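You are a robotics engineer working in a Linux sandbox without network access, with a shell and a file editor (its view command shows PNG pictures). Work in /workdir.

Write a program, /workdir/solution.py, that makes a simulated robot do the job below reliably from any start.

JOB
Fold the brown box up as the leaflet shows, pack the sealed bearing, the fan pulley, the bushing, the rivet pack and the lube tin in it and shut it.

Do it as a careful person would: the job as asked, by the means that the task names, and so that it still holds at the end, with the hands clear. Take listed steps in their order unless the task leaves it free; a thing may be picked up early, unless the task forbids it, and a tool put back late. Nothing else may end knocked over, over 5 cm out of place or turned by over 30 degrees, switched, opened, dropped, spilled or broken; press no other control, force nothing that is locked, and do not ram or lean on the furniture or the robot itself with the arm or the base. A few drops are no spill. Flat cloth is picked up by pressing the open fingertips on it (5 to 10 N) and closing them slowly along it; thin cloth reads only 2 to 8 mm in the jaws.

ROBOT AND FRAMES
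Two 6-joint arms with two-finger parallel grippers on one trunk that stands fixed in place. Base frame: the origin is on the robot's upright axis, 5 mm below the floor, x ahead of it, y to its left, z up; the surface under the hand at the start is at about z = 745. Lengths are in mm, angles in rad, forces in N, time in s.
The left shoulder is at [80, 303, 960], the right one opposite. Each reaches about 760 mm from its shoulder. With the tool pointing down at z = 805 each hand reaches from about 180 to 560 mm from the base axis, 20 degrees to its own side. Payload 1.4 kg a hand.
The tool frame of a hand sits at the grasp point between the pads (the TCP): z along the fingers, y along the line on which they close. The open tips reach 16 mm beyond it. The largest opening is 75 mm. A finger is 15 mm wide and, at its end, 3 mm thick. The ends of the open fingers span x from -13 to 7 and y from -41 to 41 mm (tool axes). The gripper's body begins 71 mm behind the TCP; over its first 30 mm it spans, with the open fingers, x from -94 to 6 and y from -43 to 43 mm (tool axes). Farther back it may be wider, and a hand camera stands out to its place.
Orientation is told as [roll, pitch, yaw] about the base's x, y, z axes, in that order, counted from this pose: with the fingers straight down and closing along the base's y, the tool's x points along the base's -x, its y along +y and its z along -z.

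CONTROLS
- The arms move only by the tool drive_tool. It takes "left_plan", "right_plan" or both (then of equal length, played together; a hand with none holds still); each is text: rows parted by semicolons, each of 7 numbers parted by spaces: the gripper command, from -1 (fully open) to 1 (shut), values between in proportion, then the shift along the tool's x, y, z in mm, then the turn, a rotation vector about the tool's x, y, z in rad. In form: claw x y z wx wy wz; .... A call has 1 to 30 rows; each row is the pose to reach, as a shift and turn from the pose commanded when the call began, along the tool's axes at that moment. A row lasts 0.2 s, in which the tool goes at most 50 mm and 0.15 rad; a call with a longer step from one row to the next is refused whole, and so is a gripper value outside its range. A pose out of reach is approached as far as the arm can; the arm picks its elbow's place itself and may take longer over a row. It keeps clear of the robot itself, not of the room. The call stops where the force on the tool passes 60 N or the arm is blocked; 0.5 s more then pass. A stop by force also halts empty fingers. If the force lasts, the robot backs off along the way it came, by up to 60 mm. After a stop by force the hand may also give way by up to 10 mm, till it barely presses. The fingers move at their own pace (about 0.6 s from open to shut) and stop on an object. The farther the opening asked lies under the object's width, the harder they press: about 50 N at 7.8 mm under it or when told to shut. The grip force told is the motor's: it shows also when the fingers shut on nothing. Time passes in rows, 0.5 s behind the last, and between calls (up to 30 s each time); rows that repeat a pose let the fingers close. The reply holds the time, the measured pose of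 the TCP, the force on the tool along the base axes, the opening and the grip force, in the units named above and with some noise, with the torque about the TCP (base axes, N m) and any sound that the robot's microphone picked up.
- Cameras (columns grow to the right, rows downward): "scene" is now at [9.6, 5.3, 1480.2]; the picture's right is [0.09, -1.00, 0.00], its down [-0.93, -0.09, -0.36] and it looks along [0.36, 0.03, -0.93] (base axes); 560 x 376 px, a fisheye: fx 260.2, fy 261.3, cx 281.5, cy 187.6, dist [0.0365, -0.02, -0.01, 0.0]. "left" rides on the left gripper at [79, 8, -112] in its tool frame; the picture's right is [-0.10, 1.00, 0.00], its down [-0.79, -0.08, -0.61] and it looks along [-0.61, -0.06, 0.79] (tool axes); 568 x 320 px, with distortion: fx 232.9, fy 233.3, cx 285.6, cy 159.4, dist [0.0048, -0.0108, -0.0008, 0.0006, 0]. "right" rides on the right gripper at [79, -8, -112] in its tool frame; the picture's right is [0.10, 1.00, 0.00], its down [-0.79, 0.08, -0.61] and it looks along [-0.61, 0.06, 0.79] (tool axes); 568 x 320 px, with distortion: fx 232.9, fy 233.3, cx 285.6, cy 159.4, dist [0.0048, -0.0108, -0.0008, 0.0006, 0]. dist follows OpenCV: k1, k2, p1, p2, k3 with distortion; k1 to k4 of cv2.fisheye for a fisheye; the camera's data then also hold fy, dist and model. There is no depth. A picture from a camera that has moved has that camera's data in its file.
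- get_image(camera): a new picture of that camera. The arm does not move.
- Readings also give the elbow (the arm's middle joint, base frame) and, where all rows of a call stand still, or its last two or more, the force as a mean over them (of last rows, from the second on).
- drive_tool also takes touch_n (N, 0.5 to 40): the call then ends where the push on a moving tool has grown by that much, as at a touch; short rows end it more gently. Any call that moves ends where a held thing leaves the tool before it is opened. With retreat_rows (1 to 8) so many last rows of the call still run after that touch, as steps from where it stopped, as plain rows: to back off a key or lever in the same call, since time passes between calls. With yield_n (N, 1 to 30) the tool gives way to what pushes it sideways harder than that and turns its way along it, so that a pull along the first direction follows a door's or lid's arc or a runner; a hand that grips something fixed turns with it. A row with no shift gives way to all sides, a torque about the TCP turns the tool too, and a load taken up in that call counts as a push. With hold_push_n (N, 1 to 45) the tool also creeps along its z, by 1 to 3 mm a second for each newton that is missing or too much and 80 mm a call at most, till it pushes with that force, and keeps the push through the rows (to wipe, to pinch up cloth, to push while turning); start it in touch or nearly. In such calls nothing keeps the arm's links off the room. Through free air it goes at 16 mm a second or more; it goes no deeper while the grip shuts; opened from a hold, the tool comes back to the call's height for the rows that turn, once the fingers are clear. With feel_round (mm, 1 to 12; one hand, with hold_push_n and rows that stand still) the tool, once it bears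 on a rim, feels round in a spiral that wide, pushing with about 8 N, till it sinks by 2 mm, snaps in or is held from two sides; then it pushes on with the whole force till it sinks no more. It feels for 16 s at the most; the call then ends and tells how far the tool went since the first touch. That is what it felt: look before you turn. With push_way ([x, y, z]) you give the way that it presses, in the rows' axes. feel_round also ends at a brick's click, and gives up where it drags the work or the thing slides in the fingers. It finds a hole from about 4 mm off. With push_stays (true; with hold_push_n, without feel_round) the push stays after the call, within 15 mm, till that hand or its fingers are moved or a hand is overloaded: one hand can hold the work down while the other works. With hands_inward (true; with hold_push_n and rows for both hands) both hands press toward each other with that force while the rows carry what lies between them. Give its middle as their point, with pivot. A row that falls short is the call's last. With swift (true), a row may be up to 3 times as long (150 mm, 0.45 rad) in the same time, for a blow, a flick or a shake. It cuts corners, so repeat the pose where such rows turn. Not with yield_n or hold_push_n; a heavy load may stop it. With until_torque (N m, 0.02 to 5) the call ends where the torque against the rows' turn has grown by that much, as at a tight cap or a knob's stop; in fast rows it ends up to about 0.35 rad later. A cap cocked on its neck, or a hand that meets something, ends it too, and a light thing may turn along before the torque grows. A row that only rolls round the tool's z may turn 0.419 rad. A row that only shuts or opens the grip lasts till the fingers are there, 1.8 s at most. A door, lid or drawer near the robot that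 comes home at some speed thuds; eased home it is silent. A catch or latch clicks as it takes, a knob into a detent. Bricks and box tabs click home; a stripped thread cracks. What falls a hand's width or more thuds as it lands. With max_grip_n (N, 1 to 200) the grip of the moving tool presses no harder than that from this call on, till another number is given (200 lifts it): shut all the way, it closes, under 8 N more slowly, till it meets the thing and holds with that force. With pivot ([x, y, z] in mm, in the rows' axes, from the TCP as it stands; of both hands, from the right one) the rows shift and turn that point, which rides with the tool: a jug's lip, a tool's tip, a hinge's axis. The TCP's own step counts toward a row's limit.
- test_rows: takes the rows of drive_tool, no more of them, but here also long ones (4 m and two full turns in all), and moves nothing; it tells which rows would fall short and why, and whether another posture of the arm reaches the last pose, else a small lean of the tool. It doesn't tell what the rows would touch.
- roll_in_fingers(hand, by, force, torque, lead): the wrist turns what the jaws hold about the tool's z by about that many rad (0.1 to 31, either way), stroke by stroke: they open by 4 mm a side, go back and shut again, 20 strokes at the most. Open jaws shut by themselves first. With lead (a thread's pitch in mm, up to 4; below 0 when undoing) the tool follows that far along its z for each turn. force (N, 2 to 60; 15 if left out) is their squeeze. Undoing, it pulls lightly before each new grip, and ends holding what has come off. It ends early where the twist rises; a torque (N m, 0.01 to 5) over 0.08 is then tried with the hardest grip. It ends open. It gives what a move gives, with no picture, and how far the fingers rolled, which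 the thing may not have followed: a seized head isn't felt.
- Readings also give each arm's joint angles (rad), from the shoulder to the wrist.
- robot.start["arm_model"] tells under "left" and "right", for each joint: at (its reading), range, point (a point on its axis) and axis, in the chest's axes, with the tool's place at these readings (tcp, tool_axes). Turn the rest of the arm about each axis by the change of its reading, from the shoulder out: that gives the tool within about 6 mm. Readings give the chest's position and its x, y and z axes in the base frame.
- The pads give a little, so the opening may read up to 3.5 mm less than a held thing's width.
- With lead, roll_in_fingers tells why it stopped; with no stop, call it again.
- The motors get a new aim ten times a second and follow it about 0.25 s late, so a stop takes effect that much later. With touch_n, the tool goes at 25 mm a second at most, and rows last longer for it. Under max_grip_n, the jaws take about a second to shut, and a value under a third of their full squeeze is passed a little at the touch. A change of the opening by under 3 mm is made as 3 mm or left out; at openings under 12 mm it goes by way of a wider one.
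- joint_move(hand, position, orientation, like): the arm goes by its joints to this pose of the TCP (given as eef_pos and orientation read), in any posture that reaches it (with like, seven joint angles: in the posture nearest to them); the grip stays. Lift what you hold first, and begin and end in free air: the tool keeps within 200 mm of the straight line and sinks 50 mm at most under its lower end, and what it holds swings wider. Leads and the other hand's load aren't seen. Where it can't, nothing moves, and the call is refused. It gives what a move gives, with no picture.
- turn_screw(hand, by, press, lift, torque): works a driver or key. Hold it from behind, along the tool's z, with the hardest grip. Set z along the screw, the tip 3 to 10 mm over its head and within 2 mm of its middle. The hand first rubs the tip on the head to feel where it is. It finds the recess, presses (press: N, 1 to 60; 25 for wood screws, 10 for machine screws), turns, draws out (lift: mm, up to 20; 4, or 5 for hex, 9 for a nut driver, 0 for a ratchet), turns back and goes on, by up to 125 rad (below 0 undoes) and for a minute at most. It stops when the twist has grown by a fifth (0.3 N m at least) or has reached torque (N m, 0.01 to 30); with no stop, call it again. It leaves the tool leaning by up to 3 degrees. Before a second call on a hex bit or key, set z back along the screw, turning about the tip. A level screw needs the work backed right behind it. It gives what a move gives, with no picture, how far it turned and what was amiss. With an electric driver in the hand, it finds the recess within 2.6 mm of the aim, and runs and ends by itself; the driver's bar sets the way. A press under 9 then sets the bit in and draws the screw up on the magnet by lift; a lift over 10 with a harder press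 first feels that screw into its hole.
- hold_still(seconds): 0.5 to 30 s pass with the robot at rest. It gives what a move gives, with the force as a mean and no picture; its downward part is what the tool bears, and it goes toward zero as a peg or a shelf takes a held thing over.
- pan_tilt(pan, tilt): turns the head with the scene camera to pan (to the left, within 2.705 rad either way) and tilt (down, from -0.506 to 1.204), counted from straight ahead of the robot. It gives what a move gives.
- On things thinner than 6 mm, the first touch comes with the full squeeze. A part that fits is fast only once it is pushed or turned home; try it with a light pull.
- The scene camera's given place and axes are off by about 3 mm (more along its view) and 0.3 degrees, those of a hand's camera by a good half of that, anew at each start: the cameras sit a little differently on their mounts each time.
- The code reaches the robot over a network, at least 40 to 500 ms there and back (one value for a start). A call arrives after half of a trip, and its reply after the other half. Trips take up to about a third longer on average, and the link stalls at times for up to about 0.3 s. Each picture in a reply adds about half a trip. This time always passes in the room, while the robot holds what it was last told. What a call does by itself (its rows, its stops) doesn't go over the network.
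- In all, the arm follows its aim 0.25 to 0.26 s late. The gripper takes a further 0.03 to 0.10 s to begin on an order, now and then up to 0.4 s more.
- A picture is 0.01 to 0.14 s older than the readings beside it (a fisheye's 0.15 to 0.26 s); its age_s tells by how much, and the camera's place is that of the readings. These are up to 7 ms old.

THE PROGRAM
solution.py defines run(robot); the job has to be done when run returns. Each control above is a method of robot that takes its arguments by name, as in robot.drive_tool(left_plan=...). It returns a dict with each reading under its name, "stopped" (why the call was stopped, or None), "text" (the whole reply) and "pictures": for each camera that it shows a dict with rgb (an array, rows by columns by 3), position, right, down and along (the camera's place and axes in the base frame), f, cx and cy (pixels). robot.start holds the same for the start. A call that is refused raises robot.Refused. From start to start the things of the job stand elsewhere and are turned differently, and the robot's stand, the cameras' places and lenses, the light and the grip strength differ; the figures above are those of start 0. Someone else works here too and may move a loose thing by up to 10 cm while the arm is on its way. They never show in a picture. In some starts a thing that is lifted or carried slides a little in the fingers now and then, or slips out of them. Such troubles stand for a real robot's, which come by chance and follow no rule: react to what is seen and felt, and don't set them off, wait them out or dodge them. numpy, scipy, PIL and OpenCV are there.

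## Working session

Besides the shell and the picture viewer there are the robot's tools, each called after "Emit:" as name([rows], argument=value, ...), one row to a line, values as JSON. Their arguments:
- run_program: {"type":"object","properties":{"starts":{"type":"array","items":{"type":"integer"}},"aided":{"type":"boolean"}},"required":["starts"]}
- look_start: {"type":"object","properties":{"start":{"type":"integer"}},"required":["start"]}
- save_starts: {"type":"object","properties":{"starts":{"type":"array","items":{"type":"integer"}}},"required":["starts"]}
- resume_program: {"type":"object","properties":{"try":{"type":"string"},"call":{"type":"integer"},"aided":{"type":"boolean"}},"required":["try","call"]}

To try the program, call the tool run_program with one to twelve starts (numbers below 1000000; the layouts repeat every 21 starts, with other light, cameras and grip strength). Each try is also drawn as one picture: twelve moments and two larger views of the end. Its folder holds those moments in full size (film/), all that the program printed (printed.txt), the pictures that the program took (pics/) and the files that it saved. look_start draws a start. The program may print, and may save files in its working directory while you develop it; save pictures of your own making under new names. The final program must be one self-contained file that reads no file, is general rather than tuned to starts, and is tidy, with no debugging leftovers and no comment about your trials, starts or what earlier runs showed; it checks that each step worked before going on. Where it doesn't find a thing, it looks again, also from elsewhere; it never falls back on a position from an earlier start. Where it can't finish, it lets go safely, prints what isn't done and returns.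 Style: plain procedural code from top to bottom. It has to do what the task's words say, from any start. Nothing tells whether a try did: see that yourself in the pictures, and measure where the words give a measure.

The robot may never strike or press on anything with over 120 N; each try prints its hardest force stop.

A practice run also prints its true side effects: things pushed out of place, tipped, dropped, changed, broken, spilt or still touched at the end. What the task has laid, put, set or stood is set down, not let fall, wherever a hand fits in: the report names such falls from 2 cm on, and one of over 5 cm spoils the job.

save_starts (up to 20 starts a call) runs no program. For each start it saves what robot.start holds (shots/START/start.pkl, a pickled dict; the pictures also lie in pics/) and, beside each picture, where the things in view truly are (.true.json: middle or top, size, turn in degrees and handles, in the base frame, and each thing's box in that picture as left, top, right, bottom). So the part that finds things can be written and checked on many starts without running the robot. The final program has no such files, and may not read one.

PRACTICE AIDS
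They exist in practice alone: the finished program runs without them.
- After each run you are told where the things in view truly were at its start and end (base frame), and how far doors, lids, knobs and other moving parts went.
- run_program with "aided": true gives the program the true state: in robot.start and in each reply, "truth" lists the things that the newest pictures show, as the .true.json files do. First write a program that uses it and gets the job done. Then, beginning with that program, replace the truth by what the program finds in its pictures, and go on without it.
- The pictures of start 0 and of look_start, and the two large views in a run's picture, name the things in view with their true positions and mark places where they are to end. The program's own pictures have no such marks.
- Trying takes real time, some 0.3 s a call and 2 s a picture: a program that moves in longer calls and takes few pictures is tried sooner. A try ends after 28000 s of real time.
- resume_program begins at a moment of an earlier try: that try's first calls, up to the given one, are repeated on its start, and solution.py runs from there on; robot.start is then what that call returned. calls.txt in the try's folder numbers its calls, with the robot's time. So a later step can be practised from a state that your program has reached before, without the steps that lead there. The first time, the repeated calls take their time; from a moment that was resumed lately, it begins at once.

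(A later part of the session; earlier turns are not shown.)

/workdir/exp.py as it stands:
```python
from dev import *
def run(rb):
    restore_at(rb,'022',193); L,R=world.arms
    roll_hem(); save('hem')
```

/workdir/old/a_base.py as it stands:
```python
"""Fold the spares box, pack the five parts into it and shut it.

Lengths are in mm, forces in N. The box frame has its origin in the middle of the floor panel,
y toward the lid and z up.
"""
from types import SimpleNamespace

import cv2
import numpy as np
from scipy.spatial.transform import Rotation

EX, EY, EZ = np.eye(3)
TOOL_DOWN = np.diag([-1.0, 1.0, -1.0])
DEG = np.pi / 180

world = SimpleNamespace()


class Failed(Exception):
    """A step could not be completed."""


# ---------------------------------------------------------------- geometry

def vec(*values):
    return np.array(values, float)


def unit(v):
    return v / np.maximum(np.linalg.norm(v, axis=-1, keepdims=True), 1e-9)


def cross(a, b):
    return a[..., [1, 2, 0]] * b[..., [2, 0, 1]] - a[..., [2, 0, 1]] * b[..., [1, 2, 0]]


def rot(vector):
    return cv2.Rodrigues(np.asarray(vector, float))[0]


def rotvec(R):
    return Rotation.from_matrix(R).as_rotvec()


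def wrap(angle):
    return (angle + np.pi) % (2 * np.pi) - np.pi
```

```bash
cd /workdir && ls && wc -l src/*.py dev.py exp.py
```

```text
__pycache__
cal0.py
cal1.py
dev.py
dry.py
exp.py
flat0.py
geo.py
kin.py
lg.py
mont.py
old
parts.py
pics
rec.py
runs
shots
solution.py
src
start0
sync.py
t1.py
t2.py
t3.py
t4.py
t5.py
t6.py
t7.py
t8.py
tab.py
top.py
v
   77 src/a_base.py
  134 src/b_arm.py
   96 src/c_box.py
  155 src/d_room.py
  225 src/e_move.py
  252 src/f_see.py
   73 src/g_look.py
  353 src/h_fold.py
   58 dev.py
    4 exp.py
 1427 total
```

```bash
cd /workdir && cat src/a_base.py src/b_arm.py src/c_box.py src/d_room.py
```

```text
"""Fold the spares box, pack the five parts into it and shut it.

Lengths are in mm, forces in N, angles in rad. The box frame has its origin in the middle of the
floor panel, y toward the lid and z up. Most geometry functions also take stacks of their arguments.
"""
import re
from itertools import product
from types import SimpleNamespace

import cv2
import numpy as np
from scipy.spatial.transform import Rotation

EX, EY, EZ = np.eye(3)
TOOL_DOWN = np.diag([-1.0, 1.0, -1.0])
DEG = np.pi / 180

world = SimpleNamespace()


class Failed(Exception):
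    """A step could not be completed."""


# ---------------------------------------------------------------- geometry

def vec(*values):
    return np.array(values, float)


def norm(v):
    return np.sqrt(dot(v, v))


def dot(a, b):
    return (a * b).sum(-1)


def unit(v):
    return v / np.maximum(norm(v), 1e-9)[..., None]


def cross(a, b):
    return a[..., [1, 2, 0]] * b[..., [2, 0, 1]] - a[..., [2, 0, 1]] * b[..., [1, 2, 0]]


def apply(R, v):
    return (R @ v[..., None])[..., 0]


def inverse(R):
    return np.swapaxes(R, -1, -2)


def blend(a, b, angle):
    """The direction that lies at this angle from a toward b."""
    return np.cos(angle)[..., None] * a + np.sin(angle)[..., None] * b


def rot(vector):
    angle = norm(vector)[..., None, None]
    K = cross(np.eye(3), unit(vector)[..., None, :])
    return np.eye(3) + np.sin(angle) * K + (1 - np.cos(angle)) * (K @ K)


def turn(axis, angle):
    return rot(axis * np.asarray(angle)[..., None])


def rotvec(R):
    return Rotation.from_matrix(R).as_rotvec()


def wrap(angle):
    return (angle + np.pi) % (2 * np.pi) - np.pi


# ---------------------------------------------------------------- arm model

JOINTS = [0, 1, 3, 4, 5, 6]
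SHOULDER = vec(60, 300, 0)                              # the left one, from the chest
SHOULDER_OUT, UPPER_ARM, FOREARM, FOREARM_BEND, WRIST = 20, 264, 252.2, 0.2402, 74
WRIST_TO_TCP = vec(44, 0, 166.3)
LINK_MASS = vec(0.1, 1.4, 1.0, 0.45, 0.35, 0.9)
STIFFNESS = vec(80, 80, 80, 10, 10, 10)                 # N m per rad of command lead
FRICTION = vec(7, 5, 9, 13, 17, 12) * 1e-3              # lead that sets an unloaded joint moving
LOAD_FRICTION = vec(2, 2.4, 2.2, 12, 12, 12) * 1e-3     # more lead per N m of load
LASH_TORQUE = vec(0.3, 0.3, 0.3, 0.1, 0.1, 0.1)
NO_FORCE = np.zeros(6)                                  # a force, and the tool point it acts at

# An arm's calibration: joint zeros, flex, backlash, shoulder shift and tilt, camera mount.
ZERO, FLEX, LASH, SHIFT, TILT, MOUNT = (slice(0, 6), slice(6, 12), slice(12, 18), slice(18, 21),
                                        slice(21, 24), slice(24, 30))
CAL_MEAN = np.r_[np.zeros(6), -1e-3 * vec(1, 1, 1, 5, 5, 5), np.full(6, -1e-3), np.zeros(12)]
CAL_SPREAD = np.r_[vec(20, 20, 20, 45, 45, 45) * 1e-3, vec(0.5, 0.5, 0.6, 3, 3, 3) * 1e-3,
                   np.full(6, 1e-3), 12, 10, 8, 0.015, 0.015, 1e-4, 1.8, 1.8, 2.0, np.full(3, 0.004)]


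def make_arm(start, hand, first_index):
    side = 1 if hand == "left" else -1
    arm = SimpleNamespace(
        hand=hand, side=side, cal=slice(first_index, first_index + len(CAL_MEAN)),
        shoulder=np.array(start["chest position"]) + SHOULDER * [1, side, 1],
        limits=np.array(start["arm_model"][hand]["range"])[JOINTS],
        extra=np.zeros((2, 6)), gap=75.0, way=np.zeros(6), load=None, load_size=0.0)
    read_arm(arm, start)
    arm.command = arm.q.copy()
    return arm


def chain(arm, q):
    """Nominal tool position and axes, joint points and joint axes."""
    q1, q2, q3, q4, q5, q6 = np.moveaxis(q, -1, 0)
    out, across = blend(EX, EY, -arm.side * q1), blend(EY, -EX, -arm.side * q1)
    shoulder = arm.shoulder + SHOULDER_OUT * out
    elbow = shoulder + UPPER_ARM * blend(EZ, out, q2)
    wrist = elbow + FOREARM * blend(EZ, out, q2 + q3 - FOREARM_BEND)
    ahead = blend(EZ, out, q2 + q3 + q4)
    under = cross(across, ahead)
    hand = wrist + WRIST * ahead
    z = blend(ahead, across, arm.side * (q5 - np.pi / 2))
    x = blend(under, cross(z, under), -arm.side * q6)
    R = np.stack([x, cross(z, x), z], -1)
    points = np.stack([arm.shoulder + 0 * out, shoulder, elbow, wrist, hand, hand], -2)
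    axes = np.stack([0 * out - arm.side * EZ, across, across, across, -arm.side * under,
                     -arm.side * z], -2)
    return hand + R @ WRIST_TO_TCP, R, points, axes


def solve_joints(arm, p, R):
    """Nominal inverse kinematics; a pose beyond the reach gives an elbow bent the wrong way."""
    hand = p - R @ WRIST_TO_TCP - arm.shoulder
    heading = np.arctan2(hand[..., 1], hand[..., 0])
    out, across = blend(EX, EY, heading), blend(EY, -EX, heading)
    x, z = R[..., 0], R[..., 2]
    slope = np.pi - np.arctan2(dot(z, out), -z[..., 2])
    ahead = blend(EZ, out, slope)
    under = cross(across, ahead)
    wrist = hand - WRIST * ahead - SHOULDER_OUT * out
    cosine = (dot(wrist, wrist) - UPPER_ARM ** 2 - FOREARM ** 2) / (2 * UPPER_ARM * FOREARM)
    bend = np.arccos(np.minimum(cosine, 1)) - np.maximum(cosine - 1, 0)
    q2 = np.arctan2(dot(wrist, out), wrist[..., 2]) \
        - np.arctan2(FOREARM * np.sin(bend), UPPER_ARM + FOREARM * np.cos(bend))
    q3 = bend + FOREARM_BEND
    return np.stack([-arm.side * heading, q2, q3, slope - q2 - q3,
                     np.pi / 2 + arm.side * np.arcsin(np.clip(dot(z, across), -1, 1)),
                     -arm.side * np.arctan2(dot(x, cross(z, under)), dot(x, under))], -1)


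def joint_loads(arm, q, force=NO_FORCE):
    """Motor torques that bear the arm's weight, and those that exert a force at the fingertips."""
    p, R, points, axes = chain(arm, q)
    centres = (points[..., [1, 1, 2, 4, 5, 5], :] + points[..., [1, 2, 3, 4, 5, 5], :]) / 2
    centres[..., 5, :] += R @ vec(12, 0, 45)
    outer = np.triu(np.ones((6, 6))) * LINK_MASS
    weight = 9.81e-3 * cross(axes, outer @ centres - outer.sum(1)[:, None] * points)[..., 2]
    contact = (p + apply(R, force[..., 3:]))[..., None, :]
    return weight, 1e-3 * dot(cross(axes, contact - points), force[..., None, :3])


def strain(arm, q, push):
    """How near a push comes to the command lead at which the robot takes the arm for blocked."""
    lead = push / STIFFNESS
    return np.maximum(np.abs(lead).max(-1) / 0.29, norm(chain(arm, q + lead)[0] - chain(arm, q)[0]) / 160)


def joint_error(cal, torque):
    """True minus read joint angles."""
    return cal[..., ZERO] + cal[..., FLEX] * torque + cal[..., LASH] * np.tanh(torque / LASH_TORQUE)


def true_chain(arm, q, cal=None):
    """Tool position, tool axes and joint points in the room, for true joint angles."""
    cal = world.x[arm.cal] if cal is None else cal
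    p, R, points, _ = chain(arm, q)
    tilt, origin = rot(cal[..., TILT]), arm.shoulder + cal[..., SHIFT]
    return (apply(tilt, p - arm.shoulder) + origin, tilt @ R,
            (points - arm.shoulder) @ inverse(tilt) + origin[..., None, :])


def true_joints_for(arm, p, R):
    cal = world.x[arm.cal]
    back = rot(-cal[TILT])
    return solve_joints(arm, apply(back, p - cal[SHIFT] - arm.shoulder) + arm.shoulder, back @ R)


def motor_torque(arm):
    return joint_loads(arm, arm.q)[0] + STIFFNESS * (arm.command - arm.q)


def true_joints(arm):
    return arm.q + joint_error(world.x[arm.cal], motor_torque(arm))


def tool_pose(arm):
    return true_chain(arm, true_joints(arm))[:2]


def tool_point(arm, point):
    p, R = tool_pose(arm)
    return p + R @ point


def read_arm(arm, reply):
    arm.read_p = np.array(reply[arm.hand + "_eef_pos"])
    arm.read_R = Rotation.from_euler("xyz", reply[arm.hand + "_orientation"]).as_matrix() @ TOOL_DOWN
    arm.q = solve_joints(arm, arm.read_p, arm.read_R)
    arm.read_gap = reply[arm.hand + "_finger_gap"]
    arm.read_grip = reply[arm.hand + "_grip_force"]


# ---------------------------------------------------------------- box model

CARD = 3.0


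def panel(name, parent, hinge, outward, outline):
    outline = np.c_[outline, np.zeros(len(outline))]
    if cross(outline, np.roll(outline, -1, 0))[:, 2].sum() < 0:
        outline = outline[::-1]
    hinge = vec(*hinge, 0)
    return SimpleNamespace(name=name, parent=parent, hinge=hinge, outward=outward, outline=outline,
                           axis=cross(outward, EZ), width=((outline - hinge) @ outward).max())


def blank_panels():
    """The panels of the flat blank, each after the one that it hangs on."""
    def whole(*half):
        return list(half) + [(-x, y) for x, y in half[::-1]]

    panels = [
        panel("floor", None, (0, 0), EY, whole((101.5, -91.5), (101.5, 91.5))),
        panel("front wall", "floor", (0, -91.5), -EY, whole((103, -91.5), (103, -139.5))),
        panel("wall top", "front wall", (0, -139.5), -EY, whole((99.5, -139.5), (99.5, -146.4))),
        panel("inner wall", "wall top", (0, -146.4), -EY, whole((99.5, -146.4), (98, -192.7))),
        panel("back wall", "floor", (0, 91.5), EY, whole((101, 91.5), (101, 139.6))),
        panel("lid", "back wall", (0, 139.6), EY, whole((96.5, 139.6), (96.5, 312.6))),
        panel("flap", "lid", (0, 312.6), EY, whole((90.5, 312.6), (79, 352.5)))]
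    for side, sign in (("left", -1), ("right", 1)):
        for name, parent, hinge, outward, outline in (
                ("side", "floor", (101.5, 0), EX,
                 [(101.5, -88.2), (149.6, -88.2), (149.6, 88.2), (101.5, 88.2)]),
                ("front ear", side + " side", (127, -88.2), -EY,
                 [(105.5, -88.2), (105.5, -146), (139, -146), (148.7, -127), (148.7, -88.2)]),
                ("back ear", side + " side", (126, 88.2), EY,
                 [(104.5, 88.2), (104.5, 144), (138, 144), (147.3, 125), (147.3, 88.2)]),
                ("wing", "lid", (96.5, 240), EX,
                 [(96.5, 145), (108, 151), (121, 163), (135.5, 190), (135.5, 292), (96.5, 307)])):
            panels.append(panel(side + " " + name, parent, vec(*hinge) * [sign, 1],
                                outward * [sign, 1, 1], np.array(outline) * [sign, 1]))
    for index, item in enumerate(panels):
        item.index = index
    return {item.name: item for item in panels}


PANELS = blank_panels()

# The estimated state: both arms' calibration, the head camera's error, and the box's pose,
# its size against the drawing and its crease angles.
HEAD, BOX, SIZE, CREASES = slice(60, 66), slice(66, 70), 70, slice(71, 71 + len(PANELS))


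def crease(name):
    """Where a panel's angle is kept in the state."""
    return CREASES.start + PANELS[name].index


def box_pose(x=None):
    x = world.x if x is None else x
    return x[..., BOX][..., :3], turn(EZ, x[..., BOX][..., 3])


def box_point(*point):
    origin, R = box_pose()
    return origin + world.x[SIZE] * R @ vec(*point)


def panel_frames(x):
    """For each panel, the shift and turn that take it from the flat blank to its place."""
    frames = {"floor": box_pose(x)}
    for item in list(PANELS.values())[1:]:
        shift, R = frames[item.parent]
        turned = R @ turn(item.axis, x[..., crease(item.name)])
        frames[item.name] = shift + x[..., SIZE, None] * ((R - turned) @ item.hinge), turned
    return frames


def hinge_frame(name, x=None):
    """A crease's middle and axis, the direction of its panel when flat, and the parent's normal."""
    item = PANELS[name]
    shift, R = panel_frames(world.x if x is None else x)[item.parent]
    return shift + world.x[SIZE] * R @ item.hinge, R @ item.axis, R @ item.outward, R[:, 2]


def panel_point(name, point, x=None):
    """Where a point of the flat blank is now."""
    shift, R = panel_frames(world.x if x is None else x)[name]
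    return shift + world.x[SIZE] * R @ point


def with_angles(angles):
    x = world.x.copy()
    for name, angle in angles.items():
        x[crease(name)] = angle
    return x


# ---------------------------------------------------------------- clearance

# Balls that cover a finger (y counted from its pad) and the rest of a hand, in the tool frame.
FINGER_BALLS = vec((1, 2, 11, 5), (1, 5, -8, 6), (-20, 5, -10, 6), (-2, 9, -32, 9), (-22, 9, -32, 9),
                   (-44, 9, -35, 9), (-6, 17, -60, 13), (-44, 17, -60, 13), (-80, 17, -66, 13))
HAND_BALLS = vec(*[(x, y, -89, 20) for x in (-13, -44, -75) for y in (-24, 24)],
                 (-44, 0, -122, 35), (12, 0, -125, 18), (48, 0, -125, 14), (88, 0, -120, 26))
LINK_BALLS = [(4, 4, 0, 38), (3, 4, 0.5, 38), (3, 3, 0, 42), (2, 3, 0.75, 48), (2, 3, 0.5, 55),
              (2, 3, 0.25, 55), (2, 2, 0, 55), (1, 2, 0.6, 50)]
FINGER_COUNT = 2 * len(FINGER_BALLS)
BALL_RADII = np.r_[FINGER_BALLS[:, 3], FINGER_BALLS[:, 3], HAND_BALLS[:, 3], vec(*LINK_BALLS)[:, 3]]
# The robot keeps its two arms' commanded poses about this far apart; it does not count the cameras.
GUARD_RADII = BALL_RADII + np.r_[np.full(FINGER_COUNT + 8, 8), -80, -80, 10, 10, 10, 25, 30, 30, 25, 10]


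def block(centre, half, R=np.eye(3), pad=0.0):
    return np.r_[centre, half, pad, R.ravel()]


BODY_BLOCKS = [block((0, 0, 700), (160, 400, 193), pad=15), block((0, 0, 1200), (60, 70, 400), pad=20)]


def arm_balls(arm, q, gap):
    p, R, points = true_chain(arm, q)
    finger = FINGER_BALLS[:, :3] + EY * (gap + 0 * q[..., 0])[..., None, None] / 2
    hand = np.concatenate([finger, finger * [1, -1, 1], 0 * finger[..., :1, :] + HAND_BALLS[:, :3]], -2)
    links = np.stack([points[..., a, :] * (1 - t) + points[..., b, :] * t for a, b, t, _ in LINK_BALLS], -2)
    return np.concatenate([hand @ inverse(R) + p[..., None, :], links], -2)


def card_blocks(but=()):
    blocks = []
    for name, (shift, R) in panel_frames(world.x).items():
        outline = world.x[SIZE] * PANELS[name].outline
        low, high = outline.min(0), outline.max(0)
        if name not in but:
            blocks.append(block(shift + R @ (low + high) / 2, (high - low + CARD * EZ) / 2, R))
    return blocks


def flat_panels():
    return [name for name, (_, R) in panel_frames(world.x).items() if R[2, 2] > 0.99]


def table_height():
    return world.x[BOX][2] - CARD / 2


def table_block():
    return block((0, 0, table_height() - 200), (2000, 2000, 200))


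def part_blocks(but=None):
    return [block(part.centre, part.size / 2, turn(EZ, part.yaw))
            for part in world.parts.values() if part is not but]


def fixed_blocks():
    return BODY_BLOCKS + world.furniture


def other(arm):
    return world.arms[arm is world.arms[0]]


def arm_blocks(arm, q=None):
    """An arm as an obstacle, with the margin that the robot keeps between its two arms."""
    balls = arm_balls(arm, true_joints(arm) if q is None else q, arm.gap)
    return [block(centre, (0, 0, 0), pad=radius + 15) for centre, radius in zip(balls, BALL_RADII)]


def guard_blocks(arm, q, gap, force):
    balls = arm_balls(arm, q + joint_loads(arm, q, force)[1] / STIFFNESS, gap)
    return [block(centre, (0, 0, 0), pad=radius) for centre, radius in zip(balls, GUARD_RADII)]


def distance(points, blocks):
    """How far each point is from the nearest block."""
    nearest = np.full(points.shape[:-1], 1e4)
    for item in blocks:
        over = np.abs((points - item[:3]) @ item[7:].reshape(3, 3)) - item[3:6]
        outside = np.maximum(over, 0)
        depth = np.minimum(np.maximum(np.maximum(over[..., 0], over[..., 1]), over[..., 2]), 0)
        nearest = np.minimum(nearest, np.sqrt(np.einsum("...i,...i", outside, outside)) + depth - item[6])
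    return nearest


def clearance(arm, q, gap, blocks, touched=()):
    """The least room around an arm. Its fingers may meet the touched blocks."""
    balls = arm_balls(arm, q, gap)
    room = distance(balls, blocks)
    room[..., FINGER_COUNT:] = np.minimum(room[..., FINGER_COUNT:],
                                          distance(balls[..., FINGER_COUNT:, :], touched))
    return (room - BALL_RADII).min(-1)


def joint_margin(arm, q):
    """The least angle left to a joint's stop; 150 mm of spare reach count as one rad."""
    read = q - world.x[arm.cal][ZERO]
    low = np.maximum(arm.limits[:, 0], [-2, -2, 0, -2, 0.15, -3])
    high = np.minimum(arm.limits[:, 1], [2, 3, 3, 2, np.pi - 0.15, 3])
    bend = q[..., 2] - FOREARM_BEND
    spare = (UPPER_ARM + FOREARM) * bend * np.abs(bend) / 8
    return np.minimum(np.minimum(read - low, high - read).min(-1), spare / 150)


def stack(paths):
    """Paths of equal length as arrays of positions, axes, gaps and forces."""
    return [np.array([[point[k] for point in path] for path in paths], float) for k in range(4)]


def rate(arm, keys, costs, blocks, touched, guarded, keep=60):
    """Rate stacked key poses by their room at the joints and around the arm; under 0 is unusable."""
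    p, R, gap, force = keys
    q = true_joints_for(arm, p, R)
    ease = (joint_margin(arm, q).min(-1) - 0.05) / 0.2
    ease[np.abs(np.diff(q, axis=-2)).max((-1, -2), initial=0) > 2.2] = -1
    rating = np.full(ease.shape, -1.0)
    order = np.argsort(costs - np.minimum(ease, 1), kind="stable")
    order = order[ease[order] > 0]
    for first in range(0, len(order), keep):
        some = order[first:first + keep]
        if rating.max() >= min(ease[some[0]], 1) - costs[some[0]] + 2:
            break
        push = joint_loads(arm, q[some], force[some])[1]
        aim = q[some] + push / STIFFNESS
        worst = np.minimum.reduce([
            (1.25 - strain(arm, q[some], push).max(-1)) / 0.25,
            ease[some], (joint_margin(arm, aim).min(-1) - 0.04) / 0.15,
            (clearance(arm, q[some], gap[some], blocks, touched).min(-1) - 2) / 20,
            clearance(arm, aim, gap[some], BODY_BLOCKS).min(-1) / 10,
            (distance(arm_balls(arm, aim, gap[some]), guarded) - GUARD_RADII).min((-1, -2)) / 20])
        rating[some] = np.where(worst > 0, np.maximum(np.minimum(worst, 1) - costs[some] + 2, 0.01), -1)
    return rating


def ranked(options, keys_of, cost_of, arms=None, blocks=(), touched=None, guarded=(), count=1):
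    """Each arm's best (rating, arm, option) for a motion whose key poses depend on the option."""
    keys, costs = stack([keys_of(*option) for option in options]), vec(*[cost_of(*o) for o in options])
    touched = (card_blocks() if touched is None else touched) + [table_block()]
    found = []
    for arm in arms or world.arms:
        rating = rate(arm, keys, costs, fixed_blocks() + list(blocks), touched, guarded)
        found += [(rating[k], arm, options[k]) for k in np.argsort(-rating)[:count] if rating[k] > 0]
    return sorted(found, key=lambda item: -item[0])


def choose(what, *arguments, **options):
    found = ranked(*arguments, **options)
    if not found:
        raise Failed("no arm has room to " + what)
    log("choose", what, found[0][1].hand, np.round(found[0][2], 2).tolist(), round(found[0][0] - 2, 2))  # DEV
    return found[0][1:]
```

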